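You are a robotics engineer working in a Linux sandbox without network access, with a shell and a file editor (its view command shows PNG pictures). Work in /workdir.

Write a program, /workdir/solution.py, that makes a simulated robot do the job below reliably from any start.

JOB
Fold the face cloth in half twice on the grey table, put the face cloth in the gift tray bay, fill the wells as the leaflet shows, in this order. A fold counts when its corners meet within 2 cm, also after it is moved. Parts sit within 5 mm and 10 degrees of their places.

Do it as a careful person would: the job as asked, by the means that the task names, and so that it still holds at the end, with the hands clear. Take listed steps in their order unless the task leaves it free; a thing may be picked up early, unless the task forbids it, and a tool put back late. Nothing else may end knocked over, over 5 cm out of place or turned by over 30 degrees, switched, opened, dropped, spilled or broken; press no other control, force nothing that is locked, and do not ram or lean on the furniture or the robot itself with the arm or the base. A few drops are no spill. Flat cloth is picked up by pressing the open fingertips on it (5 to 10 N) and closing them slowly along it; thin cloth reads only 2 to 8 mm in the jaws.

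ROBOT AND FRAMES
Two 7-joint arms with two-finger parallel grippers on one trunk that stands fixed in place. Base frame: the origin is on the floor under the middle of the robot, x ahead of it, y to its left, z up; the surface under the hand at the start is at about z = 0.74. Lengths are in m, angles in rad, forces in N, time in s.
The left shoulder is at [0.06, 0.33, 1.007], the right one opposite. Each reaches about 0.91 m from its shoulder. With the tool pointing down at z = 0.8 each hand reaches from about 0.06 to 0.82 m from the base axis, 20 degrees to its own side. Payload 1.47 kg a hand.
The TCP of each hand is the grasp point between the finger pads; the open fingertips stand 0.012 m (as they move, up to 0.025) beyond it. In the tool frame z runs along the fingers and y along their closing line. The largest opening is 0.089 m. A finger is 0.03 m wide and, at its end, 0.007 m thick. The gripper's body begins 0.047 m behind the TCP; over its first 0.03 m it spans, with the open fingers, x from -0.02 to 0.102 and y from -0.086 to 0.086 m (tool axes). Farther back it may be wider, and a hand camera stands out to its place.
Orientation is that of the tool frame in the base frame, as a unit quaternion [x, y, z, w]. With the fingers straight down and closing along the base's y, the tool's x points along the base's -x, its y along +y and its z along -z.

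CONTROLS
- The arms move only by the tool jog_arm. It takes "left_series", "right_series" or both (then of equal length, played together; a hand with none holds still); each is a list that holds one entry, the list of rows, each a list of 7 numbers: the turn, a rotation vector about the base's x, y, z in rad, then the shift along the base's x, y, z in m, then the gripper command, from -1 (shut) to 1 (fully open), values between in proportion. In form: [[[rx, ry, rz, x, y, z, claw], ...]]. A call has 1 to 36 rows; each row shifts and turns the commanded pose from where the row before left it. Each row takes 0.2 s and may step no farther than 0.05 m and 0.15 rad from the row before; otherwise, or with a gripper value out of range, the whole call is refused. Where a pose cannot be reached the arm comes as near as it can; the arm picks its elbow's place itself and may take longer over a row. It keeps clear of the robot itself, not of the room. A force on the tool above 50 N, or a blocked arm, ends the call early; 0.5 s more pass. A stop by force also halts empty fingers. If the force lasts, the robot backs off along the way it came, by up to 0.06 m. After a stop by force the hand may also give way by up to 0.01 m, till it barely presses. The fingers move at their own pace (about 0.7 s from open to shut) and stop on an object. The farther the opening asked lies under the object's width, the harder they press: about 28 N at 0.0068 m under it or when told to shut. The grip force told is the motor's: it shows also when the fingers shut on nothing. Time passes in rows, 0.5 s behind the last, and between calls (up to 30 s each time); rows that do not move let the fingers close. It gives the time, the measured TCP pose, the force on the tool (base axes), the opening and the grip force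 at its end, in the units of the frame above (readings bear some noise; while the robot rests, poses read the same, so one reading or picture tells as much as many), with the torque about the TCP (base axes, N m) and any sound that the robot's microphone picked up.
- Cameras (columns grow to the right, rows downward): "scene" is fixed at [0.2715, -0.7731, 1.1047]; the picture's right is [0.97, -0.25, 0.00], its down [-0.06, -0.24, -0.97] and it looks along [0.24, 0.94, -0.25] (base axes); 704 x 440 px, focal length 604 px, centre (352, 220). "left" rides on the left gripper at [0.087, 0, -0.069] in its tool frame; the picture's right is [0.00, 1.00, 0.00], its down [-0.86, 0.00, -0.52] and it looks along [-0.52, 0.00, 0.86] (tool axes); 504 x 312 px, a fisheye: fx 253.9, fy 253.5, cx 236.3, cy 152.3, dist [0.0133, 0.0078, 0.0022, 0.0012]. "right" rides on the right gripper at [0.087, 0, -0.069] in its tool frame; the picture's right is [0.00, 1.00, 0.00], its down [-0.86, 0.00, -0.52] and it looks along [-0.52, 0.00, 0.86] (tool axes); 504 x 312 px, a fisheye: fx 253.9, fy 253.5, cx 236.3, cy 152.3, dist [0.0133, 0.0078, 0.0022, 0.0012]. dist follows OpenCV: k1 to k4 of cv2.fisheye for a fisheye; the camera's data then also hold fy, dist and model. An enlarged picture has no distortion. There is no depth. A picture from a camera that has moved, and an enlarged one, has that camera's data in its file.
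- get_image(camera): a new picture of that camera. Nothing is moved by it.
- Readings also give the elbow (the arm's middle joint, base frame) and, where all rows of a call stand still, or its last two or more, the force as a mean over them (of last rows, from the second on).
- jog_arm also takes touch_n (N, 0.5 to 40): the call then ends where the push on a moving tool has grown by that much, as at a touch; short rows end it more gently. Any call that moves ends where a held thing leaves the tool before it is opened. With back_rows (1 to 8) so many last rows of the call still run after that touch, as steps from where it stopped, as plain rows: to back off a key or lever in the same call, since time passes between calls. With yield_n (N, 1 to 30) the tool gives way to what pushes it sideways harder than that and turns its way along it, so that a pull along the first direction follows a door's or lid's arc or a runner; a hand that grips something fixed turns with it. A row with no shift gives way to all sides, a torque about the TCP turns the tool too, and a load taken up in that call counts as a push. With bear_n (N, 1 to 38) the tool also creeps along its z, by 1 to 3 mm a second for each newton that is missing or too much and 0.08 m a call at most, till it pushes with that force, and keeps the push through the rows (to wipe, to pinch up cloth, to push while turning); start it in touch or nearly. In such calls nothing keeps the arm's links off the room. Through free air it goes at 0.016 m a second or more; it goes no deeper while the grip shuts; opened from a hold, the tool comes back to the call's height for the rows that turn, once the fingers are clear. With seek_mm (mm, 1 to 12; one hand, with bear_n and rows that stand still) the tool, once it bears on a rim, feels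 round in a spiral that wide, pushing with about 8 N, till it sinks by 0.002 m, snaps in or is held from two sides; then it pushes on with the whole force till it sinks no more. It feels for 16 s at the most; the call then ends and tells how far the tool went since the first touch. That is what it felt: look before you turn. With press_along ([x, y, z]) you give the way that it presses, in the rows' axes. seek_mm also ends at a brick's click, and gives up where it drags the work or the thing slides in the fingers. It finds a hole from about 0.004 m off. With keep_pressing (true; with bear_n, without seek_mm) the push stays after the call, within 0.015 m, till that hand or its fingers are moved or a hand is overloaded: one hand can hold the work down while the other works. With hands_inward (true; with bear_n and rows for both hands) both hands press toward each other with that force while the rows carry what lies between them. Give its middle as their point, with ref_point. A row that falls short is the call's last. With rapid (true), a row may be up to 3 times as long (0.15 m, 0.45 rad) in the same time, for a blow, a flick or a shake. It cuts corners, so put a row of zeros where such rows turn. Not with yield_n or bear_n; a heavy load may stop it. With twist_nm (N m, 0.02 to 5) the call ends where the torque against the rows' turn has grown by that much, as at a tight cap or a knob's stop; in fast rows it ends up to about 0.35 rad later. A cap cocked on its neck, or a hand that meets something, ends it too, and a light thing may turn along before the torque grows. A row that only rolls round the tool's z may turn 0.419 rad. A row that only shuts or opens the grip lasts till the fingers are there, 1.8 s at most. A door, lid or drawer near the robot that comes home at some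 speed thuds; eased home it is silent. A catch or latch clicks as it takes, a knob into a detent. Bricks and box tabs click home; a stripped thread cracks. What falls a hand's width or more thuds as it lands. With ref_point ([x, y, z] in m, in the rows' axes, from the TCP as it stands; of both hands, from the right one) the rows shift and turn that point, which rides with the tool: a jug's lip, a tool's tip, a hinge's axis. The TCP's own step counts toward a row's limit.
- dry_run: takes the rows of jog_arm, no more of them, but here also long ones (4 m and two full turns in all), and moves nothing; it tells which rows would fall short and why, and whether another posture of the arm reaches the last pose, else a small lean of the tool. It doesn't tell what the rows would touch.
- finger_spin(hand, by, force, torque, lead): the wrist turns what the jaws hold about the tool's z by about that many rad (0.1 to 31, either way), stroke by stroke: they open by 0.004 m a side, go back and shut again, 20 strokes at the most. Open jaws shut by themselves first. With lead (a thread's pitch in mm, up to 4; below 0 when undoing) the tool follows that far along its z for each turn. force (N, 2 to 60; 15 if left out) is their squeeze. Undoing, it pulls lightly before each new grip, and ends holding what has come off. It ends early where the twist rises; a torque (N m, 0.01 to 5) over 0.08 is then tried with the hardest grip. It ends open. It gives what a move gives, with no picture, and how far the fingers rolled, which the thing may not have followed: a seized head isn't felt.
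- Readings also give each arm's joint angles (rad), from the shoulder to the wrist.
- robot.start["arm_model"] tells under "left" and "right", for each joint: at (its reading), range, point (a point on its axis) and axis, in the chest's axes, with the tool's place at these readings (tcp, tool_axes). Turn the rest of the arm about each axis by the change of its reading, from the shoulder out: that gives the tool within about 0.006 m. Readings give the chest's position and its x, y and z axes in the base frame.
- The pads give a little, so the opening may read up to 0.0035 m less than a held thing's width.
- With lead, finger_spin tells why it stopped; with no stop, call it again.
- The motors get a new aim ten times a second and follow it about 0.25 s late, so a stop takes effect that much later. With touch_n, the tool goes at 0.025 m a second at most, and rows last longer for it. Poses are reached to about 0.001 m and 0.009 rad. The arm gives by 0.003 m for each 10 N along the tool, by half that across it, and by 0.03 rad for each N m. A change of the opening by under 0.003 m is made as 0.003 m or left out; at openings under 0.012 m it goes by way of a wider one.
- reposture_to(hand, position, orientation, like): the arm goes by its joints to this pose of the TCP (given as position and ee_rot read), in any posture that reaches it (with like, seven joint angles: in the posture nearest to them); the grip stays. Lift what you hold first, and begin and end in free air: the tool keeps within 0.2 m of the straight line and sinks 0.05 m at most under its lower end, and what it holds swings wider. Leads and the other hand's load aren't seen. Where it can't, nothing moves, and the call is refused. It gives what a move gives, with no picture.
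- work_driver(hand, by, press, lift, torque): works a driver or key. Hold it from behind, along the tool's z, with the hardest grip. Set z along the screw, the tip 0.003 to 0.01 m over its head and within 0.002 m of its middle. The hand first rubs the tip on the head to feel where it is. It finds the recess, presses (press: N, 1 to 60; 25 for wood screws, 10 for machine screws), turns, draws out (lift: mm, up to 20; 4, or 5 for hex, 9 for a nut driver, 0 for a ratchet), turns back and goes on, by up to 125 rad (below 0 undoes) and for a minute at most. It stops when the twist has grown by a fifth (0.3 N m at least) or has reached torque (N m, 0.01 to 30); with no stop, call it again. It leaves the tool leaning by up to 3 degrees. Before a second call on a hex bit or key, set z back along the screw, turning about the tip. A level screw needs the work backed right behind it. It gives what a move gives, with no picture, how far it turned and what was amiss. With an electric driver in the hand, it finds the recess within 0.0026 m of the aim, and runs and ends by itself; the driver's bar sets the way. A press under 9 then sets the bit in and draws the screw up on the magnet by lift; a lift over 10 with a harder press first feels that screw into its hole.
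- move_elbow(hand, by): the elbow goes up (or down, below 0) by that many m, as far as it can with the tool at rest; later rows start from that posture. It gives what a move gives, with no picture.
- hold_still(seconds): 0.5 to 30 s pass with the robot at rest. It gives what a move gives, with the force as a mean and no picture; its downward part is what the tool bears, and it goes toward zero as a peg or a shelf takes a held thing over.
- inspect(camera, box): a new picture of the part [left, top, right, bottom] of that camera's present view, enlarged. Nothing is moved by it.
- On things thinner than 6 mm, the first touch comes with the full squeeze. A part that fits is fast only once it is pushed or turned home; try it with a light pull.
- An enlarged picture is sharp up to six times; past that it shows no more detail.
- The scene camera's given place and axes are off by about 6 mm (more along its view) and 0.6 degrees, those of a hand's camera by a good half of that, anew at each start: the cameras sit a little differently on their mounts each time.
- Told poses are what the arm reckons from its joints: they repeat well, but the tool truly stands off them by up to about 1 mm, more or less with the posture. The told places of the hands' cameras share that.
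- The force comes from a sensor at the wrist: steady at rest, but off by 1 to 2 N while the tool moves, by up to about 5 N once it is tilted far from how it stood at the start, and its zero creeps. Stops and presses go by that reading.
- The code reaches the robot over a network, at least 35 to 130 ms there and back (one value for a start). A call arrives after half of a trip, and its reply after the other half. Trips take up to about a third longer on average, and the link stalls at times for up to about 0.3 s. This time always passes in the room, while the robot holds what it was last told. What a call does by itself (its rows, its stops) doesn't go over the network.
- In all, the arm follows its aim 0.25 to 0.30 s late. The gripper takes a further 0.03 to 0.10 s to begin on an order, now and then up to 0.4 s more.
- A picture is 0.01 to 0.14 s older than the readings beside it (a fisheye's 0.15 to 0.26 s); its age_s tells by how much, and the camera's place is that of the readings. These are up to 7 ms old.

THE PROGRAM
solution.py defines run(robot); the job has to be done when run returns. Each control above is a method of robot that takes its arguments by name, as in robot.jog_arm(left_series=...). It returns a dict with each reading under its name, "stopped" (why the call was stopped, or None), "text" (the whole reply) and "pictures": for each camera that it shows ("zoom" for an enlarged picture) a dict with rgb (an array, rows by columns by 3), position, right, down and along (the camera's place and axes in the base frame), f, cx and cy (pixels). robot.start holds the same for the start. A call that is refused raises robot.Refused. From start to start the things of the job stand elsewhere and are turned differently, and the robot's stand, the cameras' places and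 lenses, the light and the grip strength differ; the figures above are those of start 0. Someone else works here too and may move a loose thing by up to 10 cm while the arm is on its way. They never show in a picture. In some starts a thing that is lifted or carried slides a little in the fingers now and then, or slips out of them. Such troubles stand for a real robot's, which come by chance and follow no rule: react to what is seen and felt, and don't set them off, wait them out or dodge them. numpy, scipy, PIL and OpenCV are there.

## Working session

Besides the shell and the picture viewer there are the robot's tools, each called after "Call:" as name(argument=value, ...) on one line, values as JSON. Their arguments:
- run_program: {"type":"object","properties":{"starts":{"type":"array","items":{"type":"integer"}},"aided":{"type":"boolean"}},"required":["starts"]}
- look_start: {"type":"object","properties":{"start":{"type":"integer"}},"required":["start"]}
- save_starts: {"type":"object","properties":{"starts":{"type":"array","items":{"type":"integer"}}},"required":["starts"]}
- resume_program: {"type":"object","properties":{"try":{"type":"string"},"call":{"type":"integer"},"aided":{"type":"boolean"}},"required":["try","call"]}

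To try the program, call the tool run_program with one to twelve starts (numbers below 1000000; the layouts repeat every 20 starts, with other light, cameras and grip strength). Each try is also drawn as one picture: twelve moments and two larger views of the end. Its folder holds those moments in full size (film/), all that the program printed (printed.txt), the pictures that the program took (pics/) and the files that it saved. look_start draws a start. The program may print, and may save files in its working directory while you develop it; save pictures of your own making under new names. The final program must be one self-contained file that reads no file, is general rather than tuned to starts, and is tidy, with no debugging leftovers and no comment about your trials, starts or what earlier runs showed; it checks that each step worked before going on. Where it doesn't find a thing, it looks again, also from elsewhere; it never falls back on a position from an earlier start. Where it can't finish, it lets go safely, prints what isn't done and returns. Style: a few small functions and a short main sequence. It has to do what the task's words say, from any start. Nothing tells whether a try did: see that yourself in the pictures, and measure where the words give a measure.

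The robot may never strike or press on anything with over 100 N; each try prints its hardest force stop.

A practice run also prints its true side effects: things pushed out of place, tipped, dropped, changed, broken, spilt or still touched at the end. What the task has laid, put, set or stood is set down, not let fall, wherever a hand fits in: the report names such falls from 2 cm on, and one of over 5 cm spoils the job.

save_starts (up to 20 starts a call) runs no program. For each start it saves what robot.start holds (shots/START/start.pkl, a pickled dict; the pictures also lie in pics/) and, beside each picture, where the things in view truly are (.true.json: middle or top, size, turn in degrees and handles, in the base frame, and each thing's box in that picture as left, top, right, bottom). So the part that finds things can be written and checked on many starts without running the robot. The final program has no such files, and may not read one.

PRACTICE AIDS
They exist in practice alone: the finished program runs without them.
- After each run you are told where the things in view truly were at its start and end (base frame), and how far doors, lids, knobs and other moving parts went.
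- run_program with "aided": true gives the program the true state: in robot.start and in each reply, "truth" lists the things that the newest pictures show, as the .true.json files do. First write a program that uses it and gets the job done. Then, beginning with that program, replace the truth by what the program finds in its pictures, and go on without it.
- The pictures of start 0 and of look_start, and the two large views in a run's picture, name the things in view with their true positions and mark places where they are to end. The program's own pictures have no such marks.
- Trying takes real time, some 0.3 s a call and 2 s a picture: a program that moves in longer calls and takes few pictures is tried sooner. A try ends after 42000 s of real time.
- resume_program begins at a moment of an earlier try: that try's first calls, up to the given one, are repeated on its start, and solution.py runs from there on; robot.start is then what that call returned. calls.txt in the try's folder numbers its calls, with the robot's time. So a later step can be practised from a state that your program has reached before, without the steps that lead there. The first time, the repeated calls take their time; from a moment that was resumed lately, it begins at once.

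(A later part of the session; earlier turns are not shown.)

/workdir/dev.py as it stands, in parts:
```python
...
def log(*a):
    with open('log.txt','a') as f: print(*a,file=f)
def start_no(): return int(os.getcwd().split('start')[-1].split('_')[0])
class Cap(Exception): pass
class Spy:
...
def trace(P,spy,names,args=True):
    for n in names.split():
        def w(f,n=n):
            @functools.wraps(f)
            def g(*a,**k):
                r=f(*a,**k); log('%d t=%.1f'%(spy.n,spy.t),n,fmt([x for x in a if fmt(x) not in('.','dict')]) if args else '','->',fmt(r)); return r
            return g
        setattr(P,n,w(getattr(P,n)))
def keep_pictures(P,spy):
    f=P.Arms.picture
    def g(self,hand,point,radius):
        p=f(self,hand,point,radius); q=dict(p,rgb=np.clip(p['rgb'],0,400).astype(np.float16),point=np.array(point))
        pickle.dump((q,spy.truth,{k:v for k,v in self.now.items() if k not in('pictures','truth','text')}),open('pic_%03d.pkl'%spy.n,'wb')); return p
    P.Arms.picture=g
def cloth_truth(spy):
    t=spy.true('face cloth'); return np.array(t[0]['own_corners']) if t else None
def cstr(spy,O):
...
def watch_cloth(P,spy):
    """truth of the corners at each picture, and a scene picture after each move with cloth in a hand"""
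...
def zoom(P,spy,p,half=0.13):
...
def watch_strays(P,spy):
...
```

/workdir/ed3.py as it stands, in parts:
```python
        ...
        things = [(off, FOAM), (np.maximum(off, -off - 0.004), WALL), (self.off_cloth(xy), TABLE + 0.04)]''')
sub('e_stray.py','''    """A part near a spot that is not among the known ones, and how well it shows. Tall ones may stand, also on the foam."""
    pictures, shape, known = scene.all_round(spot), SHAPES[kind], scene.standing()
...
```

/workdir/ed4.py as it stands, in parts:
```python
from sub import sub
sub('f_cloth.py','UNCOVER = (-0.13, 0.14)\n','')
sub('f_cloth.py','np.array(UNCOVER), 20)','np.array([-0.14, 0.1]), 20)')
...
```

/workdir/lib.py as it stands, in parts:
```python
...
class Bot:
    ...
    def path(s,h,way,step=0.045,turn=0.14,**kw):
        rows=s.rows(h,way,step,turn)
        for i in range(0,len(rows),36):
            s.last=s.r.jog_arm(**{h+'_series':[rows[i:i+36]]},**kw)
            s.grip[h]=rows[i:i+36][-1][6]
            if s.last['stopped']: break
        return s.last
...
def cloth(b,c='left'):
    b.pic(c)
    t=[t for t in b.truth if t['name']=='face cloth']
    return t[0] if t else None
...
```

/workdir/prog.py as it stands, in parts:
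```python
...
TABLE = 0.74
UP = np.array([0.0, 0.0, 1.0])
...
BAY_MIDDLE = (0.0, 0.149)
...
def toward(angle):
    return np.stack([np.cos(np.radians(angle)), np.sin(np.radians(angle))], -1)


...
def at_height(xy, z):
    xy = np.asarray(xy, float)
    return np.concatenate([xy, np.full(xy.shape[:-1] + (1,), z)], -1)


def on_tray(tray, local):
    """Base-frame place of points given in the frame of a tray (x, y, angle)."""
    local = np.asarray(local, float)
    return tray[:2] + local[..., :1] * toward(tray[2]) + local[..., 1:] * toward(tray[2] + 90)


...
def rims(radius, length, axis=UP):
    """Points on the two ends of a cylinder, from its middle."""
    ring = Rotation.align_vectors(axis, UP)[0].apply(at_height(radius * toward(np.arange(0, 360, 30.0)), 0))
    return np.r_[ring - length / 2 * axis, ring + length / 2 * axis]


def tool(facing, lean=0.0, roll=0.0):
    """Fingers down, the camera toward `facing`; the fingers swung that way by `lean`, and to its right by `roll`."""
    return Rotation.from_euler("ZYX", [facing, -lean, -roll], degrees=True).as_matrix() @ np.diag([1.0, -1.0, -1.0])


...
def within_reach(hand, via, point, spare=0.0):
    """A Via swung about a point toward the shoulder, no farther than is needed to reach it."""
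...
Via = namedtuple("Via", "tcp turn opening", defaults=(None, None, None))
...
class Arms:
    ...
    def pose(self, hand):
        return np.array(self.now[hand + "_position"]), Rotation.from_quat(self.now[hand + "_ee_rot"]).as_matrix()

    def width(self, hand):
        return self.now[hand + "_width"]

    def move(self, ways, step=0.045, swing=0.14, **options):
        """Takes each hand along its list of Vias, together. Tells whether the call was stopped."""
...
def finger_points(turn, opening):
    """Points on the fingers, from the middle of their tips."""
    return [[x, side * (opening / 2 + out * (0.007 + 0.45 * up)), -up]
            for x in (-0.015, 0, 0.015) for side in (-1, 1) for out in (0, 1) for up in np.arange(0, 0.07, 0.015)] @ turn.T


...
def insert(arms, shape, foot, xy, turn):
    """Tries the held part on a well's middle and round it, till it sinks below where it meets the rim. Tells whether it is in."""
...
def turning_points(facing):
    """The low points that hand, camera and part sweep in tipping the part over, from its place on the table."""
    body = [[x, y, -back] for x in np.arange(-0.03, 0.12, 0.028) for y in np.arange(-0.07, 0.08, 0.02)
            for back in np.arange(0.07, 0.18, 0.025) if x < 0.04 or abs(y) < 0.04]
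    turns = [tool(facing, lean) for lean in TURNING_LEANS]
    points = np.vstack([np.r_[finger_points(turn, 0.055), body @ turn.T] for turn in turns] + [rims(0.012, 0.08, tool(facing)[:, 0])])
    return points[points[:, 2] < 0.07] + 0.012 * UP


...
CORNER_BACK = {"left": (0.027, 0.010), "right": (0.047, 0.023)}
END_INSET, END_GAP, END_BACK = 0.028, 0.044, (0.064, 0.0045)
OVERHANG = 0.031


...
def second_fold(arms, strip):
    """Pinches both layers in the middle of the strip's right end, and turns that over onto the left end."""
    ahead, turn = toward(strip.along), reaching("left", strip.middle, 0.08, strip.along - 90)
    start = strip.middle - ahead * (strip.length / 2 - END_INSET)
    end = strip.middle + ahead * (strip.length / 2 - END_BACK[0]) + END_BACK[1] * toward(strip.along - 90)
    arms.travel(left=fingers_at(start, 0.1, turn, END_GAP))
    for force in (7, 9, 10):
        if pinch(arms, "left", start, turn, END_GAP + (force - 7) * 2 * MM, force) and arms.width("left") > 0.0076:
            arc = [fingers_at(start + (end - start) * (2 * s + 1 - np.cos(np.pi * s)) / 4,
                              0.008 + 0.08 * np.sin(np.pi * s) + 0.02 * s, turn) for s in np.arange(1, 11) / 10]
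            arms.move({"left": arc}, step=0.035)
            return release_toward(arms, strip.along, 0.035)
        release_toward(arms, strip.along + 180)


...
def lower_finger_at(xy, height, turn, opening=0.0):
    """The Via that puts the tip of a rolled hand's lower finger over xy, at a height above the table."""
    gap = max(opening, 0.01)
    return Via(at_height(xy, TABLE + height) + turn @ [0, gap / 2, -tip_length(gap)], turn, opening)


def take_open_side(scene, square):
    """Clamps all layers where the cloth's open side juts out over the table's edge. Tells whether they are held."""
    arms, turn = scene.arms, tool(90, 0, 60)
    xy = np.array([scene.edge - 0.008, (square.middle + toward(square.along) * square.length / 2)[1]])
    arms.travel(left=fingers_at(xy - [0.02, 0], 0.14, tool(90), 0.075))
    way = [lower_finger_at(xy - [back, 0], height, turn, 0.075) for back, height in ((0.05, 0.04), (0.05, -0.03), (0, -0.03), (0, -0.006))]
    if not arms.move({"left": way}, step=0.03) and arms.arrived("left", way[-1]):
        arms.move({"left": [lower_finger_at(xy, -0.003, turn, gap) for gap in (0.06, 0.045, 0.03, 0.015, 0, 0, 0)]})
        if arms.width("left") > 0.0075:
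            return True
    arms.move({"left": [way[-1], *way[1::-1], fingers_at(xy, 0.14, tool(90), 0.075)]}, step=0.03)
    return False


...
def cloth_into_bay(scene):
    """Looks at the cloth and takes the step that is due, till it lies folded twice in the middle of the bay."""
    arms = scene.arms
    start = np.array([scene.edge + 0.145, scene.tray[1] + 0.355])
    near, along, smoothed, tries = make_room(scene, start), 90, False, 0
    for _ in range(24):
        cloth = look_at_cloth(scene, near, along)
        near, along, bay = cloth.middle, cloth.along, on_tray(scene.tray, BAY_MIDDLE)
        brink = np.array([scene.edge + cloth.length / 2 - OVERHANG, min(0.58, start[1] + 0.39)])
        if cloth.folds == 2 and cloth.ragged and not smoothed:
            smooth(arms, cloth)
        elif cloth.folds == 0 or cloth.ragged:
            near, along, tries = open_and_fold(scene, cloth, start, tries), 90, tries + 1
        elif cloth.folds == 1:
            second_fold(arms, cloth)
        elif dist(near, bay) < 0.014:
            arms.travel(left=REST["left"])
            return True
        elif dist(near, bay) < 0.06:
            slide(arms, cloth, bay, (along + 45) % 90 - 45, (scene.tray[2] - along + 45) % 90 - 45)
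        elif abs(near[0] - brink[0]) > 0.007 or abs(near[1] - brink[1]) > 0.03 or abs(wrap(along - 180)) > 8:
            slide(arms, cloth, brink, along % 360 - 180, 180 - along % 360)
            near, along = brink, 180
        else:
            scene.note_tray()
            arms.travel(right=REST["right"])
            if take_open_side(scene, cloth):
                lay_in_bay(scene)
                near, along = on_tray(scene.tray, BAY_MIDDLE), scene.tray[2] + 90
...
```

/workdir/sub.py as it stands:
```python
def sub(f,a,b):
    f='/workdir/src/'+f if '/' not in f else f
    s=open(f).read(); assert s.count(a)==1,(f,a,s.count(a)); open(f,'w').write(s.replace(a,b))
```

View /workdir/v/a.png

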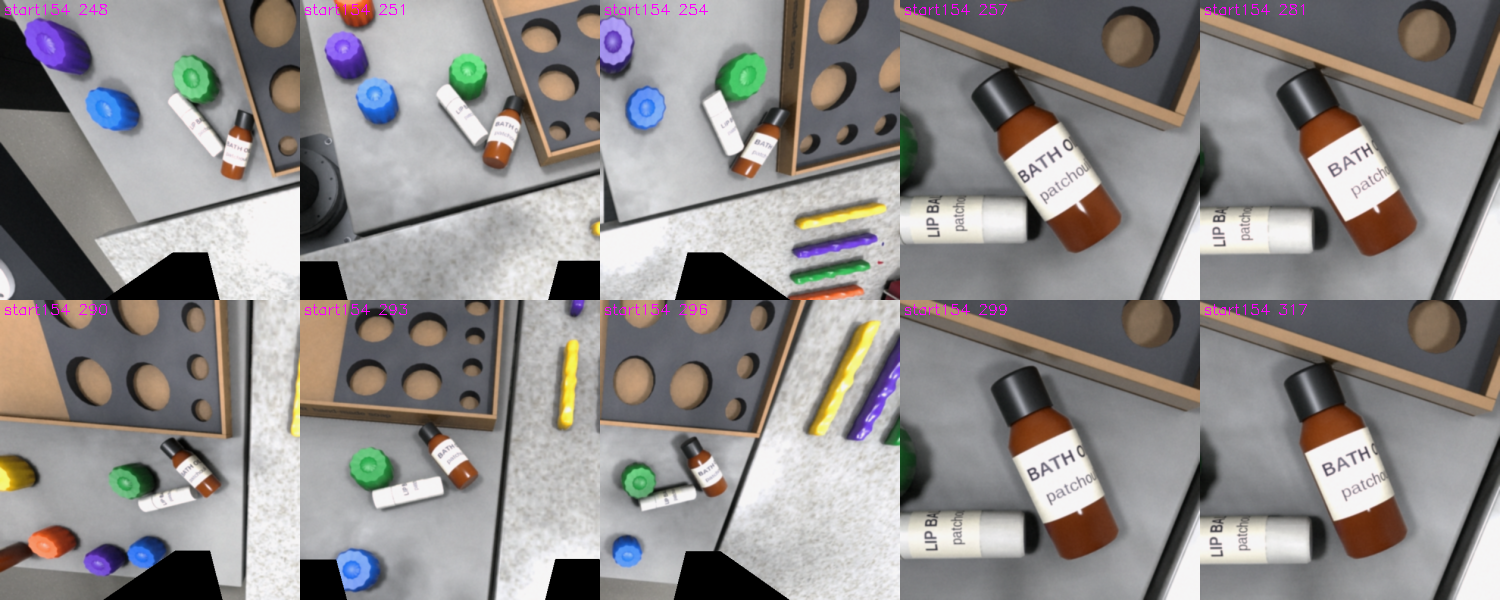

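```bash
cd /workdir && cat > ed5.py <<'E'
from sub import sub
sub('e_stray.py','''    points = np.vstack([np.r_[finger_points(turn, 0.055), body @ turn.T] for turn in turns] + [rims(0.012, 0.08, tool(facing)[:, 0])])
''','''    part = [rims(0.012, length, tool(facing)[:, 0]) for length in (0, 0.04, 0.08)]
    points = np.vstack([np.r_[finger_points(turn, 0.055), body @ turn.T] for turn in turns] + part)
''')
sub('f_cloth.py','''END_INSET, END_GAP, END_BACK = 0.028, 0.044, (0.064, 0.0045)
OVERHANG = 0.031
''','''END_GRIP, END_GOAL, END_GAP = -0.1135, (0.0775, 0.0045), 0.044  # from the strip's middle
BRINK = 0.036  # how far from the table's edge the folded cloth's middle lies when its open side juts out
''')
sub('f_cloth.py','''    start = strip.middle - ahead * (strip.length / 2 - END_INSET)
    end = strip.middle + ahead * (strip.length / 2 - END_BACK[0]) + END_BACK[1] * toward(strip.along - 90)
''','''    start = strip.middle + END_GRIP * ahead
    end = strip.middle + END_GOAL[0] * ahead + END_GOAL[1] * toward(strip.along - 90)
''')
sub('f_cloth.py','scene.edge + cloth.length / 2 - OVERHANG,','scene.edge + BRINK,')
sub('f_cloth.py','abs(near[0] - brink[0]) > 0.007','abs(near[0] - brink[0]) > 0.005')
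sub('f_cloth.py','np.array([scene.edge - 0.008, (square','np.array([scene.edge - 0.006, (square')
E
python ed5.py && sh build.sh && cat > solution.py <<'E'
import sys; sys.path.insert(0,'/workdir')
import functools, traceback
import prog as P, dev
from dev import *
from prog import *
def run(robot):
    spy=Spy(robot); s=start_no(); spy.cap=300
    keep_pictures(P,spy); watch_cloth(P,spy); watch_strays(P,spy)
    lc=P.look_at_cloth
    def look(scene,near,along):
        c=lc(scene,near,along); log('%d t=%.0f cloth folds %d rag %d L%d W%d a%d |'%(spy.n,spy.t,c.folds,c.ragged,c.length*1000,c.width*1000,c.along),cstr(spy,spy.O),'edge %.1f'%((scene.edge-spy.O[0])*1000))
        if c.middle[1]<spy.O[1]-.15: raise Cap()
        return c
    P.look_at_cloth=look
    trace(P,spy,'second_fold smooth take_open_side',args=False)
    def stage(arms,name):
        tcp,turn=arms.pose('left'); zoom(P,spy,tcp+[0,0,.0],.14); c=cloth_truth(spy); tip=tcp+turn[:,2]*.0245
        log('  ST',name,spy.n,'w%.1f'%(arms.width('left')*1000),'tip',np.rint((tip-[*spy.O,.74])*1000).astype(int),'|',' '.join('%d,%d,%d'%tuple(np.rint((q-tip)*1000)) for q in c) if c is not None else 'none')
    def lay_in_bay(scene):
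        arms, here = scene.arms, scene.arms.pose("left")[0][:2]
        def over_bay(along, height, roll):
            xy = on_tray(scene.tray, np.add(BAY_MIDDLE, (0, along)))
            return within_reach("left", lower_finger_at(xy, height, tool(scene.tray[2], 0, roll)), at_height(xy, TABLE + height))
        stage(arms,'clamp')
        way = [lower_finger_at(here + [ahead, 0], height, tool(90, 0, roll)) for ahead, height, roll in ((0.025, 0.04, 50), (0.055, 0.095, 35), (0.1, 0.15, 20))]
        arms.move({'left':way},step=.03); stage(arms,'lift')
        arms.move({'left':[over_bay(*station) for station in ((0.22, 0.15, 20), (-0.055, 0.145, 25), (-0.055, 0.145, 25))]},step=.03); stage(arms,'hang')
        stations = ((-0.055, 0.115, 28), (-0.03, 0.095, 37), (0.005, 0.065, 46), (0.031, 0.04, 50), (0.036, 0.028, 50))
        arms.move({"left": [over_bay(*station) for station in stations] + [Via()]}, step=0.025); stage(arms,'laid')
        tcp, turn = arms.pose("left")
        free = tcp + 0.013 * turn[:, 1]
        arms.move({"left": [Via(free, None, 0.036), Via()]}, step=0.02); stage(arms,'open')
        if s%2:
            out=free+at_height(.035*toward(scene.tray[2]+90),-.003)
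            arms.move({"left": [Via(out), Via(out - 0.02 * turn[:, 2] + 0.06 * UP)]}, step=0.02)
        else: arms.move({"left": [Via(free - 0.05 * turn[:, 2]), Via(free - 0.06 * turn[:, 2] + 0.06 * UP)]}, step=0.02)
    P.lay_in_bay=lay_in_bay
    try: P.run(spy)
    except Cap: log('CAP')
    except Exception: log(traceback.format_exc())
E
```

```text
(no output)
```

Call:
run_program(starts=[120,138,124,137,167,168,131,166,135,161,122,163], aided=true)

```text
start 120: the program ran to its end; ended at 202 s after 130 calls; force stops 0; side effects: none; picture: runs/030_start120/film.png
truly, at the start (base frame, m): face cloth middle [0.56, 0.334, 0.76], its own corners [[0.576, 0.407, 0.743], [0.504, 0.344, 0.743], [0.536, 0.193, 0.743], [0.662, 0.394, 0.744]], 36% lying open; grey table top [0.709, 0.311, 0.74], turned -90.0 degrees; gift tray bay top [0.626, 0.091, 0.744], turned -90.0 degrees; yellow guest soap middle [0.447, 0.114, 0.752], turned 146.0 degrees; orange guest soap middle [0.39, 0.038, 0.752], turned 7.0 degrees; red guest soap middle [0.371, 0.165, 0.752], turned -144.0 degrees; purple guest soap middle [0.429, -0.128, 0.752], turned -21.0 degrees; blue guest soap middle [0.405, -0.046, 0.752], turned -168.0 degrees; green guest soap middle [0.49, -0.047, 0.752], turned 87.0 degrees; bath oil vial middle [0.432, 0.182, 0.774], turned 108.0 degrees; bath oil vial middle [0.367, -0.132, 0.774], turned -144.0 degrees; lip balm stick middle [0.492, 0.181, 0.772], turned 75.0 degrees; lip balm stick middle [0.473, 0.042, 0.772], turned -123.0 degrees; lip balm stick middle [0.347, -0.022, 0.772], turned 83.0 degrees; yellow soap strip middle [0.599, -0.236, 0.747], turned -1.0 degrees; purple soap strip middle [0.599, -0.28, 0.747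], turned 0.0 degrees
truly, at the end (base frame, m): face cloth middle [0.627, 0.091, 0.757], its own corners [[0.689, 0.148, 0.747], [0.688, 0.154, 0.767], [0.692, 0.164, 0.763], [0.688, 0.157, 0.755]], 26% lying open; grey table top [0.709, 0.311, 0.74], turned -90.0 degrees; gift tray bay top [0.626, 0.091, 0.744], turned -90.0 degrees; yellow guest soap middle [0.447, 0.114, 0.752], turned 146.0 degrees; orange guest soap middle [0.39, 0.038, 0.752], turned 7.0 degrees; red guest soap middle [0.371, 0.165, 0.752], turned -144.0 degrees; purple guest soap middle [0.429, -0.128, 0.752], turned -21.0 degrees; blue guest soap middle [0.405, -0.046, 0.752], turned -168.0 degrees; green guest soap middle [0.49, -0.047, 0.752], turned 87.0 degrees; bath oil vial middle [0.381, 0.102, 0.774], turned 108.0 degrees; bath oil vial middle [0.367, -0.132, 0.774], turned -144.0 degrees; lip balm stick middle [0.48, 0.167, 0.772], turned 76.0 degrees; lip balm stick middle [0.473, 0.042, 0.772], turned -123.0 degrees; lip balm stick middle [0.347, -0.022, 0.772], turned 83.0 degrees; gift tray middle [0.626, 0.013, 0.752], turned -90.0 degrees; blue soap strip middle [0.599, -0.41, 0.747], turned 0.0 degrees

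start 138: the program ran to its end; ended at 199 s after 120 calls; force stops 0; side effects: none; picture: runs/030_start138/film.png
truly, at the start (base frame, m): face cloth middle [0.56, 0.334, 0.76], its own corners [[0.576, 0.407, 0.743], [0.504, 0.344, 0.743], [0.536, 0.193, 0.743], [0.662, 0.394, 0.744]], 36% lying open; grey table top [0.709, 0.311, 0.74], turned -90.0 degrees; gift tray bay top [0.626, 0.091, 0.744], turned -90.0 degrees; yellow guest soap middle [0.472, 0.128, 0.752], turned -129.0 degrees; orange guest soap middle [0.379, 0.057, 0.752], turned -59.0 degrees; red guest soap middle [0.378, 0.182, 0.752], turned 89.0 degrees; purple guest soap middle [0.451, -0.14, 0.752], turned -117.0 degrees; blue guest soap middle [0.434, -0.07, 0.752], turned -180.0 degrees; green guest soap middle [0.447, -0.007, 0.752], turned -47.0 degrees; bath oil vial middle [0.405, 0.122, 0.774], turned -147.0 degrees; bath oil vial middle [0.375, -0.002, 0.774], turned 105.0 degrees; lip balm stick middle [0.359, -0.089, 0.772], turned -5.0 degrees; lip balm stick middle [0.468, 0.18, 0.772], turned 84.0 degrees; lip balm stick middle [0.381, -0.044, 0.772], turned 85.0 degrees; yellow soap strip middle [0.599, -0.236, 0.747], turned -1.0 degrees; teal t-shirt middle [0.762, 0.54, 0.775], its own corners (two of the hem, then the upper outer ends) [[0.681, 0.546, 0.742], [0.758, 0.561, 0.742], [0.778, 0.443, 0.741], [0.702, 0.614, 0.743]], the middle of its top edge [0.841, 0.485, 0.741], 17% lying open
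truly, at the end (base frame, m): face cloth middle [0.624, 0.093, 0.757], its own corners [[0.684, 0.15, 0.747], [0.682, 0.161, 0.764], [0.691, 0.17, 0.759], [0.687, 0.157, 0.751]], 27% lying open; grey table top [0.709, 0.311, 0.74], turned -90.0 degrees; gift tray bay top [0.626, 0.091, 0.744], turned -90.0 degrees; yellow guest soap middle [0.472, 0.128, 0.752], turned -129.0 degrees; orange guest soap middle [0.379, 0.057, 0.752], turned -59.0 degrees; red guest soap middle [0.378, 0.182, 0.752], turned 89.0 degrees; purple guest soap middle [0.451, -0.14, 0.752], turned -117.0 degrees; blue guest soap middle [0.434, -0.07, 0.752], turned -180.0 degrees; green guest soap middle [0.447, -0.007, 0.752], turned -47.0 degrees; bath oil vial middle [0.405, 0.122, 0.774], turned -147.0 degrees; bath oil vial middle [0.375, -0.002, 0.774], turned 105.0 degrees; lip balm stick middle [0.359, -0.089, 0.772], turned -5.0 degrees; lip balm stick middle [0.441, 0.071, 0.772], turned 84.0 degrees; lip balm stick middle [0.381, -0.044, 0.772], turned 85.0 degrees; gift tray middle [0.626, 0.013, 0.752], turned -90.0 degrees; blue soap strip middle [0.599, -0.41, 0.747], turned 0.0 degrees

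start 124: the program ran to its end; ended at 200 s after 126 calls; force stops 0; side effects: none; picture: runs/030_start124/film.png
truly, at the start (base frame, m): face cloth middle [0.51, 0.184, 0.76], its own corners [[0.526, 0.257, 0.743], [0.454, 0.194, 0.743], [0.486, 0.043, 0.743], [0.612, 0.244, 0.744]], 36% lying open; grey table top [0.659, 0.161, 0.74], turned -90.0 degrees; gift tray bay top [0.576, -0.059, 0.744], turned -90.0 degrees; yellow guest soap middle [0.304, 0.12, 0.752], turned 173.0 degrees; orange guest soap middle [0.34, -0.091, 0.752], turned 80.0 degrees; red guest soap middle [0.394, -0.003, 0.752], turned 126.0 degrees; purple guest soap middle [0.425, -0.269, 0.752], turned 109.0 degrees; blue guest soap middle [0.35, -0.251, 0.752], turned -59.0 degrees; green guest soap middle [0.406, -0.13, 0.752], turned -99.0 degrees; bath oil vial middle [0.4, -0.071, 0.774], turned -99.0 degrees; bath oil vial middle [0.326, -0.311, 0.774], turned 28.0 degrees; lip balm stick middle [0.397, -0.183, 0.772], turned 25.0 degrees; lip balm stick middle [0.355, -0.148, 0.772], turned -122.0 degrees; lip balm stick middle [0.45, -0.201, 0.772], turned -94.0 degrees; yellow soap strip middle [0.549, -0.386, 0.747], turned -1.0 degrees; purple soap strip middle [0.549, -0.43, 0.747], turned 0.0 degrees
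truly, at the end (base frame, m): face cloth middle [0.579, -0.055, 0.757], its own corners [[0.641, 0.003, 0.748], [0.638, 0.012, 0.767], [0.64, 0.022, 0.762], [0.639, 0.012, 0.755]], 27% lying open; grey table top [0.659, 0.161, 0.74], turned -90.0 degrees; gift tray bay top [0.576, -0.059, 0.744], turned -90.0 degrees; yellow guest soap middle [0.322, 0.078, 0.752], turned 178.0 degrees; orange guest soap middle [0.34, -0.091, 0.752], turned 80.0 degrees; red guest soap middle [0.394, -0.003, 0.752], turned 126.0 degrees; purple guest soap middle [0.425, -0.269, 0.752], turned 109.0 degrees; blue guest soap middle [0.35, -0.251, 0.752], turned -59.0 degrees; green guest soap middle [0.406, -0.13, 0.752], turned -99.0 degrees; bath oil vial middle [0.4, -0.071, 0.774], turned -99.0 degrees; bath oil vial middle [0.326, -0.311, 0.774], turned 28.0 degrees; lip balm stick middle [0.397, -0.183, 0.772], turned 25.0 degrees; lip balm stick middle [0.355, -0.148, 0.772], turned -122.0 degrees; lip balm stick middle [0.45, -0.201, 0.772], turned -94.0 degrees; gift tray middle [0.576, -0.137, 0.752], turned -90.0 degrees; purple soap strip middle [0.549, -0.43, 0.747], turned 0.0 degrees

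start 137: the program ran to its end; ended at 193 s after 120 calls; force stops 0; side effects: none; picture: runs/030_start137/film.png
truly, at the start (base frame, m): face cloth middle [0.56, 0.284, 0.76], its own corners [[0.576, 0.357, 0.743], [0.504, 0.294, 0.743], [0.536, 0.143, 0.743], [0.662, 0.344, 0.744]], 36% lying open; grey table top [0.709, 0.261, 0.74], turned -90.0 degrees; gift tray bay top [0.626, 0.041, 0.744], turned -90.0 degrees; yellow guest soap middle [0.457, 0.049, 0.752], turned -14.0 degrees; orange guest soap middle [0.399, -0.017, 0.752], turned 73.0 degrees; red guest soap middle [0.456, 0.125, 0.752], turned -89.0 degrees; purple guest soap middle [0.479, -0.157, 0.752], turned 81.0 degrees; blue guest soap middle [0.414, -0.154, 0.752], turned -7.0 degrees; green guest soap middle [0.462, -0.073, 0.752], turned 99.0 degrees; bath oil vial middle [0.359, 0.206, 0.774], turned 57.0 degrees; bath oil vial middle [0.461, -0.006, 0.774], turned -83.0 degrees; lip balm stick middle [0.347, 0.019, 0.772], turned -81.0 degrees; lip balm stick middle [0.387, -0.072, 0.772], turned -65.0 degrees; lip balm stick middle [0.401, 0.093, 0.772], turned 159.0 degrees; yellow soap strip middle [0.599, -0.286, 0.747], turned -1.0 degrees; purple soap strip middle [0.599, -0.33, 0.747], turned 0.0 degrees
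truly, at the end (base frame, m): face cloth middle [0.626, 0.045, 0.757], its own corners [[0.689, 0.107, 0.748], [0.685, 0.108, 0.768], [0.689, 0.119, 0.764], [0.687, 0.113, 0.756]], 27% lying open; grey table top [0.709, 0.261, 0.74], turned -90.0 degrees; gift tray bay top [0.626, 0.041, 0.744], turned -90.0 degrees; yellow guest soap middle [0.457, 0.049, 0.752], turned -14.0 degrees; orange guest soap middle [0.399, -0.017, 0.752], turned 73.0 degrees; red guest soap middle [0.456, 0.125, 0.752], turned -89.0 degrees; purple guest soap middle [0.479, -0.157, 0.752], turned 81.0 degrees; blue guest soap middle [0.414, -0.154, 0.752], turned -7.0 degrees; green guest soap middle [0.462, -0.073, 0.752], turned 99.0 degrees; bath oil vial middle [0.389, 0.044, 0.774], turned 87.0 degrees; bath oil vial middle [0.461, -0.006, 0.774], turned -83.0 degrees; lip balm stick middle [0.347, 0.019, 0.772], turned -81.0 degrees; lip balm stick middle [0.387, -0.072, 0.772], turned -65.0 degrees; lip balm stick middle [0.401, 0.093, 0.772], turned 159.0 degrees; gift tray middle [0.626, -0.037, 0.752], turned -90.0 degrees; orange soap strip middle [0.599, -0.417, 0.747], turned -1.0 degrees

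start 167: the program ran to its end; ended at 169 s after 110 calls; force stops 0; side effects: none; picture: runs/030_start167/film.png
truly, at the start (base frame, m): face cloth middle [0.56, 0.284, 0.76], its own corners [[0.576, 0.357, 0.743], [0.504, 0.294, 0.743], [0.536, 0.143, 0.743], [0.662, 0.344, 0.744]], 36% lying open; grey table top [0.709, 0.261, 0.74], turned -90.0 degrees; gift tray bay top [0.626, 0.041, 0.744], turned -90.0 degrees; yellow guest soap middle [0.475, 0.143, 0.752], turned -92.0 degrees; orange guest soap middle [0.374, -0.003, 0.752], turned -148.0 degrees; red guest soap middle [0.407, 0.144, 0.752], turned 48.0 degrees; purple guest soap middle [0.473, -0.158, 0.752], turned 107.0 degrees; blue guest soap middle [0.41, -0.125, 0.752], turned 88.0 degrees; green guest soap middle [0.479, 0.007, 0.752], turned 90.0 degrees; bath oil vial middle [0.424, 0.071, 0.774], turned -85.0 degrees; bath oil vial middle [0.365, -0.183, 0.774], turned 40.0 degrees; lip balm stick middle [0.459, -0.042, 0.772], turned 154.0 degrees; lip balm stick middle [0.43, 0.016, 0.772], turned -109.0 degrees; lip balm stick middle [0.4, -0.076, 0.772], turned 54.0 degrees; yellow soap strip middle [0.599, -0.286, 0.747], turned -1.0 degrees; gift tray middle [0.626, -0.037, 0.752], turned -90.0 degrees
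truly, at the end (base frame, m): face cloth middle [0.629, 0.042, 0.757], its own corners [[0.691, 0.103, 0.747], [0.685, 0.107, 0.767], [0.691, 0.118, 0.764], [0.689, 0.111, 0.757]], 27% lying open; grey table top [0.709, 0.261, 0.74], turned -90.0 degrees; gift tray bay top [0.626, 0.041, 0.744], turned -90.0 degrees; yellow guest soap middle [0.475, 0.143, 0.752], turned -92.0 degrees; orange guest soap middle [0.374, -0.003, 0.752], turned -148.0 degrees; red guest soap middle [0.407, 0.144, 0.752], turned 48.0 degrees; purple guest soap middle [0.473, -0.158, 0.752], turned 107.0 degrees; blue guest soap middle [0.41, -0.125, 0.752], turned 88.0 degrees; green guest soap middle [0.479, 0.007, 0.752], turned 90.0 degrees; bath oil vial middle [0.424, 0.071, 0.774], turned -85.0 degrees; bath oil vial middle [0.365, -0.183, 0.774], turned 40.0 degrees; lip balm stick middle [0.459, -0.042, 0.772], turned 154.0 degrees; lip balm stick middle [0.43, 0.016, 0.772], turned -109.0 degrees; lip balm stick middle [0.4, -0.076, 0.772], turned 54.0 degrees; gift tray middle [0.626, -0.037, 0.752], turned -90.0 degrees; orange soap strip middle [0.599, -0.417, 0.747], turned -1.0 degrees

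start 168: the program ran to its end; ended at 192 s after 123 calls; force stops 0; side effects: none; picture: runs/030_start168/film.png
truly, at the start (base frame, m): face cloth middle [0.61, 0.234, 0.76], its own corners [[0.626, 0.307, 0.743], [0.554, 0.244, 0.743], [0.586, 0.093, 0.743], [0.712, 0.294, 0.744]], 36% lying open; grey table top [0.759, 0.211, 0.74], turned -90.0 degrees; gift tray bay top [0.676, -0.009, 0.744], turned -90.0 degrees; yellow guest soap middle [0.492, 0.019, 0.752], turned 163.0 degrees; orange guest soap middle [0.412, -0.001, 0.752], turned 79.0 degrees; red guest soap middle [0.521, 0.103, 0.752], turned 167.0 degrees; purple guest soap middle [0.441, -0.249, 0.752], turned -121.0 degrees; blue guest soap middle [0.433, -0.171, 0.752], turned -123.0 degrees; green guest soap middle [0.484, -0.107, 0.752], turned 81.0 degrees; bath oil vial middle [0.405, 0.172, 0.774], turned -11.0 degrees; bath oil vial middle [0.512, -0.037, 0.774], turned -44.0 degrees; lip balm stick middle [0.521, -0.229, 0.772], turned -156.0 degrees; lip balm stick middle [0.533, -0.104, 0.772], turned 28.0 degrees; lip balm stick middle [0.427, -0.096, 0.772], turned 53.0 degrees; gift tray middle [0.676, -0.087, 0.752], turned -90.0 degrees; yellow soap strip middle [0.649, -0.336, 0.747], turned -1.0 degrees
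truly, at the end (base frame, m): face cloth middle [0.675, -0.006, 0.757], its own corners [[0.736, 0.058, 0.748], [0.736, 0.055, 0.767], [0.739, 0.067, 0.762], [0.734, 0.065, 0.754]], 26% lying open; grey table top [0.759, 0.211, 0.74], turned -90.0 degrees; gift tray bay top [0.676, -0.009, 0.744], turned -90.0 degrees; yellow guest soap middle [0.492, 0.019, 0.752], turned 163.0 degrees; orange guest soap middle [0.412, -0.001, 0.752], turned 79.0 degrees; red guest soap middle [0.521, 0.103, 0.752], turned 167.0 degrees; purple guest soap middle [0.441, -0.249, 0.752], turned -121.0 degrees; blue guest soap middle [0.433, -0.171, 0.752], turned -123.0 degrees; green guest soap middle [0.484, -0.107, 0.752], turned 81.0 degrees; bath oil vial middle [0.42, 0.069, 0.774], turned -12.0 degrees; bath oil vial middle [0.512, -0.037, 0.774], turned -44.0 degrees; lip balm stick middle [0.521, -0.229, 0.772], turned -156.0 degrees; lip balm stick middle [0.533, -0.104, 0.772], turned 28.0 degrees; lip balm stick middle [0.427, -0.096, 0.772], turned 53.0 degrees; gift tray middle [0.676, -0.087, 0.752], turned -90.0 degrees; green soap strip middle [0.649, -0.423, 0.747], turned 1.0 degrees

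start 131: the program ran to its end; ended at 190 s after 120 calls; force stops 0; side effects: none; picture: runs/030_start131/film.png
truly, at the start (base frame, m): face cloth middle [0.56, 0.234, 0.76], its own corners [[0.576, 0.307, 0.743], [0.504, 0.244, 0.743], [0.536, 0.093, 0.743], [0.662, 0.294, 0.744]], 36% lying open; grey table top [0.709, 0.211, 0.74], turned -90.0 degrees; gift tray bay top [0.626, -0.009, 0.744], turned -90.0 degrees; yellow guest soap middle [0.476, -0.032, 0.752], turned 1.0 degrees; orange guest soap middle [0.385, 0.022, 0.752], turned 155.0 degrees; red guest soap middle [0.362, 0.19, 0.752], turned -159.0 degrees; purple guest soap middle [0.472, 0.07, 0.752], turned 50.0 degrees; blue guest soap middle [0.411, -0.241, 0.752], turned -146.0 degrees; green guest soap middle [0.41, -0.069, 0.752], turned -4.0 degrees; bath oil vial middle [0.474, -0.231, 0.774], turned -50.0 degrees; bath oil vial middle [0.38, -0.131, 0.774], turned 3.0 degrees; lip balm stick middle [0.484, -0.185, 0.772], turned 3.0 degrees; lip balm stick middle [0.369, -0.178, 0.772], turned 106.0 degrees; lip balm stick middle [0.411, -0.175, 0.772], turned 35.0 degrees; yellow soap strip middle [0.599, -0.336, 0.747], turned -1.0 degrees; purple soap strip middle [0.599, -0.38, 0.747], turned 0.0 degrees
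truly, at the end (base frame, m): face cloth middle [0.626, -0.003, 0.756], its own corners [[0.686, 0.063, 0.747], [0.684, 0.059, 0.767], [0.688, 0.071, 0.763], [0.685, 0.069, 0.755]], 26% lying open; grey table top [0.709, 0.211, 0.74], turned -90.0 degrees; gift tray bay top [0.626, -0.009, 0.744], turned -90.0 degrees; yellow guest soap middle [0.476, -0.032, 0.752], turned 1.0 degrees; orange guest soap middle [0.385, 0.022, 0.752], turned 155.0 degrees; red guest soap middle [0.37, 0.128, 0.752], turned -149.0 degrees; purple guest soap middle [0.472, 0.07, 0.752], turned 50.0 degrees; blue guest soap middle [0.411, -0.241, 0.752], turned -146.0 degrees; green guest soap middle [0.41, -0.069, 0.752], turned -4.0 degrees; bath oil vial middle [0.474, -0.231, 0.774], turned -50.0 degrees; bath oil vial middle [0.38, -0.131, 0.774], turned 3.0 degrees; lip balm stick middle [0.484, -0.185, 0.772], turned 3.0 degrees; lip balm stick middle [0.369, -0.178, 0.772], turned 106.0 degrees; lip balm stick middle [0.411, -0.175, 0.772], turned 35.0 degrees; gift tray middle [0.626, -0.087, 0.752], turned -90.0 degrees; green soap strip middle [0.599, -0.423, 0.747], turned 1.0 degrees

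start 166: the program ran to its end; ended at 181 s after 120 calls; force stops 0; side effects: none; picture: runs/030_start166/film.png
truly, at the start (base frame, m): face cloth middle [0.66, 0.334, 0.76], its own corners [[0.676, 0.407, 0.743], [0.604, 0.344, 0.743], [0.636, 0.192, 0.743], [0.762, 0.394, 0.744]], 36% lying open; grey table top [0.809, 0.311, 0.74], turned -90.0 degrees; gift tray bay top [0.726, 0.09, 0.744], turned -90.0 degrees; yellow guest soap middle [0.476, 0.134, 0.752], turned 97.0 degrees; orange guest soap middle [0.54, 0.046, 0.752], turned -81.0 degrees; red guest soap middle [0.571, 0.127, 0.752], turned -24.0 degrees; purple guest soap middle [0.586, -0.137, 0.752], turned -163.0 degrees; blue guest soap middle [0.459, -0.031, 0.752], turned 6.0 degrees; green guest soap middle [0.557, -0.02, 0.752], turned -103.0 degrees; bath oil vial middle [0.53, -0.085, 0.774], turned 2.0 degrees; bath oil vial middle [0.457, -0.142, 0.774], turned 156.0 degrees; lip balm stick middle [0.555, 0.197, 0.772], turned 36.0 degrees; lip balm stick middle [0.511, -0.165, 0.772], turned -50.0 degrees; lip balm stick middle [0.462, 0.083, 0.772], turned -50.0 degrees; yellow soap strip middle [0.699, -0.236, 0.747], turned -1.0 degrees; gift tray middle [0.726, 0.013, 0.752], turned -90.0 degrees
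truly, at the end (base frame, m): face cloth middle [0.725, 0.092, 0.757], its own corners [[0.785, 0.154, 0.747], [0.786, 0.153, 0.767], [0.788, 0.166, 0.762], [0.788, 0.161, 0.756]], 26% lying open; grey table top [0.809, 0.311, 0.74], turned -90.0 degrees; gift tray bay top [0.726, 0.09, 0.744], turned -90.0 degrees; yellow guest soap middle [0.476, 0.134, 0.752], turned 97.0 degrees; orange guest soap middle [0.54, 0.046, 0.752], turned -81.0 degrees; red guest soap middle [0.571, 0.127, 0.752], turned -24.0 degrees; purple guest soap middle [0.586, -0.137, 0.752], turned -163.0 degrees; blue guest soap middle [0.459, -0.031, 0.752], turned 6.0 degrees; green guest soap middle [0.557, -0.02, 0.752], turned -103.0 degrees; bath oil vial middle [0.53, -0.085, 0.774], turned 2.0 degrees; bath oil vial middle [0.457, -0.142, 0.774], turned 156.0 degrees; lip balm stick middle [0.477, 0.031, 0.772], turned 31.0 degrees; lip balm stick middle [0.511, -0.165, 0.772], turned -50.0 degrees; lip balm stick middle [0.462, 0.083, 0.772], turned -50.0 degrees; gift tray middle [0.726, 0.013, 0.752], turned -90.0 degrees; blue soap strip middle [0.699, -0.41, 0.747], turned 0.0 degrees

start 135: the program ran to its end; ended at 168 s after 110 calls; force stops 0; side effects: none; picture: runs/030_start135/film.png
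truly, at the start (base frame, m): face cloth middle [0.56, 0.284, 0.76], its own corners [[0.576, 0.357, 0.743], [0.504, 0.294, 0.743], [0.536, 0.142, 0.743], [0.662, 0.344, 0.744]], 36% lying open; grey table top [0.709, 0.261, 0.74], turned -90.0 degrees; gift tray bay top [0.626, 0.04, 0.744], turned -90.0 degrees; yellow guest soap middle [0.436, 0.113, 0.752], turned -92.0 degrees; orange guest soap middle [0.381, 0.008, 0.752], turned 97.0 degrees; red guest soap middle [0.373, 0.128, 0.752], turned -113.0 degrees; purple guest soap middle [0.439, -0.138, 0.752], turned -89.0 degrees; blue guest soap middle [0.476, -0.201, 0.752], turned -173.0 degrees; green guest soap middle [0.418, -0.078, 0.752], turned 107.0 degrees; bath oil vial middle [0.416, 0.06, 0.774], turned -106.0 degrees; bath oil vial middle [0.368, -0.14, 0.774], turned -1.0 degrees; lip balm stick middle [0.487, 0.057, 0.772], turned 60.0 degrees; lip balm stick middle [0.363, -0.044, 0.772], turned 47.0 degrees; lip balm stick middle [0.455, 0.016, 0.772], turned 103.0 degrees; gift tray middle [0.626, -0.037, 0.752], turned -90.0 degrees; yellow soap strip middle [0.599, -0.286, 0.747], turned -1.0 degrees
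truly, at the end (base frame, m): face cloth middle [0.626, 0.042, 0.757], its own corners [[0.689, 0.1, 0.748], [0.686, 0.109, 0.767], [0.689, 0.117, 0.762], [0.688, 0.109, 0.756]], 26% lying open; grey table top [0.709, 0.261, 0.74], turned -90.0 degrees; gift tray bay top [0.626, 0.04, 0.744], turned -90.0 degrees; yellow guest soap middle [0.436, 0.113, 0.752], turned -92.0 degrees; orange guest soap middle [0.381, 0.008, 0.752], turned 97.0 degrees; red guest soap middle [0.373, 0.128, 0.752], turned -113.0 degrees; purple guest soap middle [0.439, -0.138, 0.752], turned -89.0 degrees; blue guest soap middle [0.476, -0.201, 0.752], turned -173.0 degrees; green guest soap middle [0.418, -0.078, 0.752], turned 107.0 degrees; bath oil vial middle [0.416, 0.06, 0.774], turned -106.0 degrees; bath oil vial middle [0.368, -0.14, 0.774], turned -1.0 degrees; lip balm stick middle [0.487, 0.057, 0.772], turned 60.0 degrees; lip balm stick middle [0.363, -0.044, 0.772], turned 47.0 degrees; lip balm stick middle [0.455, 0.016, 0.772], turned 103.0 degrees; gift tray middle [0.626, -0.037, 0.752], turned -90.0 degrees; orange soap strip middle [0.599, -0.417, 0.747], turned -1.0 degrees

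start 161: the program ran to its end; ended at 176 s after 113 calls; force stops 0; side effects: none; picture: runs/030_start161/film.png
truly, at the start (base frame, m): face cloth middle [0.66, 0.234, 0.76], its own corners [[0.676, 0.307, 0.743], [0.604, 0.244, 0.743], [0.636, 0.093, 0.743], [0.762, 0.294, 0.744]], 36% lying open; grey table top [0.809, 0.211, 0.74], turned -90.0 degrees; gift tray bay top [0.726, -0.009, 0.744], turned -90.0 degrees; yellow guest soap middle [0.579, 0.034, 0.752], turned 156.0 degrees; orange guest soap middle [0.525, -0.276, 0.752], turned 79.0 degrees; red guest soap middle [0.568, 0.101, 0.752], turned -31.0 degrees; purple guest soap middle [0.497, 0.105, 0.752], turned -23.0 degrees; blue guest soap middle [0.516, -0.14, 0.752], turned 87.0 degrees; green guest soap middle [0.54, -0.044, 0.752], turned -143.0 degrees; bath oil vial middle [0.569, -0.222, 0.774], turned 165.0 degrees; bath oil vial middle [0.47, -0.245, 0.774], turned 148.0 degrees; lip balm stick middle [0.568, -0.128, 0.772], turned 81.0 degrees; lip balm stick middle [0.463, -0.183, 0.772], turned -126.0 degrees; lip balm stick middle [0.463, -0.071, 0.772], turned 82.0 degrees; yellow soap strip middle [0.699, -0.336, 0.747], turned -1.0 degrees
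truly, at the end (base frame, m): face cloth middle [0.726, -0.004, 0.757], its own corners [[0.788, 0.059, 0.747], [0.785, 0.057, 0.767], [0.789, 0.07, 0.764], [0.787, 0.067, 0.757]], 26% lying open; grey table top [0.809, 0.211, 0.74], turned -90.0 degrees; gift tray bay top [0.726, -0.009, 0.744], turned -90.0 degrees; yellow guest soap middle [0.579, 0.034, 0.752], turned 156.0 degrees; orange guest soap middle [0.525, -0.276, 0.752], turned 79.0 degrees; red guest soap middle [0.568, 0.101, 0.752], turned -31.0 degrees; purple guest soap middle [0.497, 0.105, 0.752], turned -23.0 degrees; blue guest soap middle [0.516, -0.14, 0.752], turned 87.0 degrees; green guest soap middle [0.54, -0.044, 0.752], turned -143.0 degrees; bath oil vial middle [0.569, -0.222, 0.774], turned 165.0 degrees; bath oil vial middle [0.47, -0.245, 0.774], turned 148.0 degrees; lip balm stick middle [0.568, -0.128, 0.772], turned 81.0 degrees; lip balm stick middle [0.463, -0.183, 0.772], turned -126.0 degrees; lip balm stick middle [0.463, -0.071, 0.772], turned 82.0 degrees; gift tray middle [0.726, -0.087, 0.752], turned -90.0 degrees; gift leaflet middle [0.965, 0.047, 0.873], turned -85.0 degrees

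start 122: the program ran to its end; ended at 192 s after 120 calls; force stops 0; side effects: none; picture: runs/030_start122/film.png
truly, at the start (base frame, m): face cloth middle [0.61, 0.284, 0.76], its own corners [[0.626, 0.357, 0.743], [0.554, 0.294, 0.743], [0.586, 0.143, 0.743], [0.712, 0.344, 0.744]], 36% lying open; grey table top [0.759, 0.261, 0.74], turned -90.0 degrees; gift tray bay top [0.676, 0.041, 0.744], turned -90.0 degrees; yellow guest soap middle [0.409, 0.197, 0.752], turned 153.0 degrees; orange guest soap middle [0.458, 0.011, 0.752], turned 97.0 degrees; red guest soap middle [0.521, 0.134, 0.752], turned 71.0 degrees; purple guest soap middle [0.533, -0.155, 0.752], turned 90.0 degrees; blue guest soap middle [0.467, -0.161, 0.752], turned 133.0 degrees; green guest soap middle [0.528, -0.061, 0.752], turned -51.0 degrees; bath oil vial middle [0.436, 0.096, 0.774], turned -52.0 degrees; bath oil vial middle [0.423, -0.103, 0.774], turned 77.0 degrees; lip balm stick middle [0.435, -0.046, 0.772], turned 33.0 degrees; lip balm stick middle [0.508, -0.003, 0.772], turned -85.0 degrees; lip balm stick middle [0.47, -0.1, 0.772], turned 134.0 degrees; yellow soap strip middle [0.649, -0.286, 0.747], turned -1.0 degrees; purple soap strip middle [0.649, -0.329, 0.747], turned 0.0 degrees
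truly, at the end (base frame, m): face cloth middle [0.677, 0.043, 0.757], its own corners [[0.743, 0.1, 0.749], [0.739, 0.105, 0.766], [0.743, 0.116, 0.761], [0.738, 0.109, 0.754]], 26% lying open; grey table top [0.759, 0.261, 0.74], turned -90.0 degrees; gift tray bay top [0.676, 0.041, 0.744], turned -90.0 degrees; yellow guest soap middle [0.421, 0.177, 0.752], turned 148.0 degrees; orange guest soap middle [0.458, 0.011, 0.752], turned 97.0 degrees; red guest soap middle [0.521, 0.134, 0.752], turned 71.0 degrees; purple guest soap middle [0.533, -0.155, 0.752], turned 90.0 degrees; blue guest soap middle [0.467, -0.161, 0.752], turned 133.0 degrees; green guest soap middle [0.528, -0.061, 0.752], turned -51.0 degrees; bath oil vial middle [0.436, 0.096, 0.774], turned -52.0 degrees; bath oil vial middle [0.423, -0.103, 0.774], turned 77.0 degrees; lip balm stick middle [0.435, -0.046, 0.772], turned 33.0 degrees; lip balm stick middle [0.508, -0.003, 0.772], turned -85.0 degrees; lip balm stick middle [0.47, -0.1, 0.772], turned 134.0 degrees; gift tray middle [0.676, -0.037, 0.752], turned -90.0 degrees; orange soap strip middle [0.649, -0.416, 0.747], turned -1.0 degrees

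start 163: the program ran to its end; ended at 200 s after 126 calls; force stops 0; side effects: none; picture: runs/030_start163/film.png
truly, at the start (base frame, m): face cloth middle [0.61, 0.384, 0.76], its own corners [[0.626, 0.457, 0.743], [0.554, 0.394, 0.743], [0.586, 0.242, 0.743], [0.712, 0.444, 0.744]], 36% lying open; grey table top [0.759, 0.361, 0.74], turned -90.0 degrees; gift tray bay top [0.676, 0.14, 0.744], turned -90.0 degrees; yellow guest soap middle [0.463, 0.241, 0.752], turned -67.0 degrees; orange guest soap middle [0.444, -0.084, 0.752], turned -134.0 degrees; red guest soap middle [0.509, 0.167, 0.752], turned 169.0 degrees; purple guest soap middle [0.524, 0.06, 0.752], turned 170.0 degrees; blue guest soap middle [0.428, 0.052, 0.752], turned -47.0 degrees; green guest soap middle [0.528, 0.244, 0.752], turned -91.0 degrees; bath oil vial middle [0.411, 0.139, 0.774], turned 178.0 degrees; bath oil vial middle [0.436, -0.019, 0.774], turned 98.0 degrees; lip balm stick middle [0.4, 0.233, 0.772], turned -170.0 degrees; lip balm stick middle [0.442, 0.181, 0.772], turned -96.0 degrees; lip balm stick middle [0.479, -0.018, 0.772], turned 16.0 degrees; yellow soap strip middle [0.649, -0.186, 0.747], turned -1.0 degrees; purple soap strip middle [0.649, -0.23, 0.747], turned 0.0 degrees
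truly, at the end (base frame, m): face cloth middle [0.677, 0.143, 0.757], its own corners [[0.741, 0.202, 0.748], [0.739, 0.204, 0.767], [0.741, 0.216, 0.762], [0.74, 0.208, 0.752]], 26% lying open; grey table top [0.759, 0.361, 0.74], turned -90.0 degrees; gift tray bay top [0.676, 0.14, 0.744], turned -90.0 degrees; yellow guest soap middle [0.463, 0.241, 0.752], turned -67.0 degrees; orange guest soap middle [0.444, -0.084, 0.752], turned -134.0 degrees; red guest soap middle [0.509, 0.167, 0.752], turned 169.0 degrees; purple guest soap middle [0.524, 0.06, 0.752], turned 170.0 degrees; blue guest soap middle [0.428, 0.052, 0.752], turned -47.0 degrees; green guest soap middle [0.528, 0.244, 0.752], turned -91.0 degrees; bath oil vial middle [0.411, 0.139, 0.774], turned 178.0 degrees; bath oil vial middle [0.436, -0.019, 0.774], turned 98.0 degrees; lip balm stick middle [0.468, 0.117, 0.772], turned -171.0 degrees; lip balm stick middle [0.442, 0.181, 0.772], turned -96.0 degrees; lip balm stick middle [0.479, -0.018, 0.772], turned 16.0 degrees; gift tray middle [0.676, 0.063, 0.752], turned -90.0 degrees; gift leaflet middle [0.903, 0.093, 0.873], turned -88.0 degrees
```

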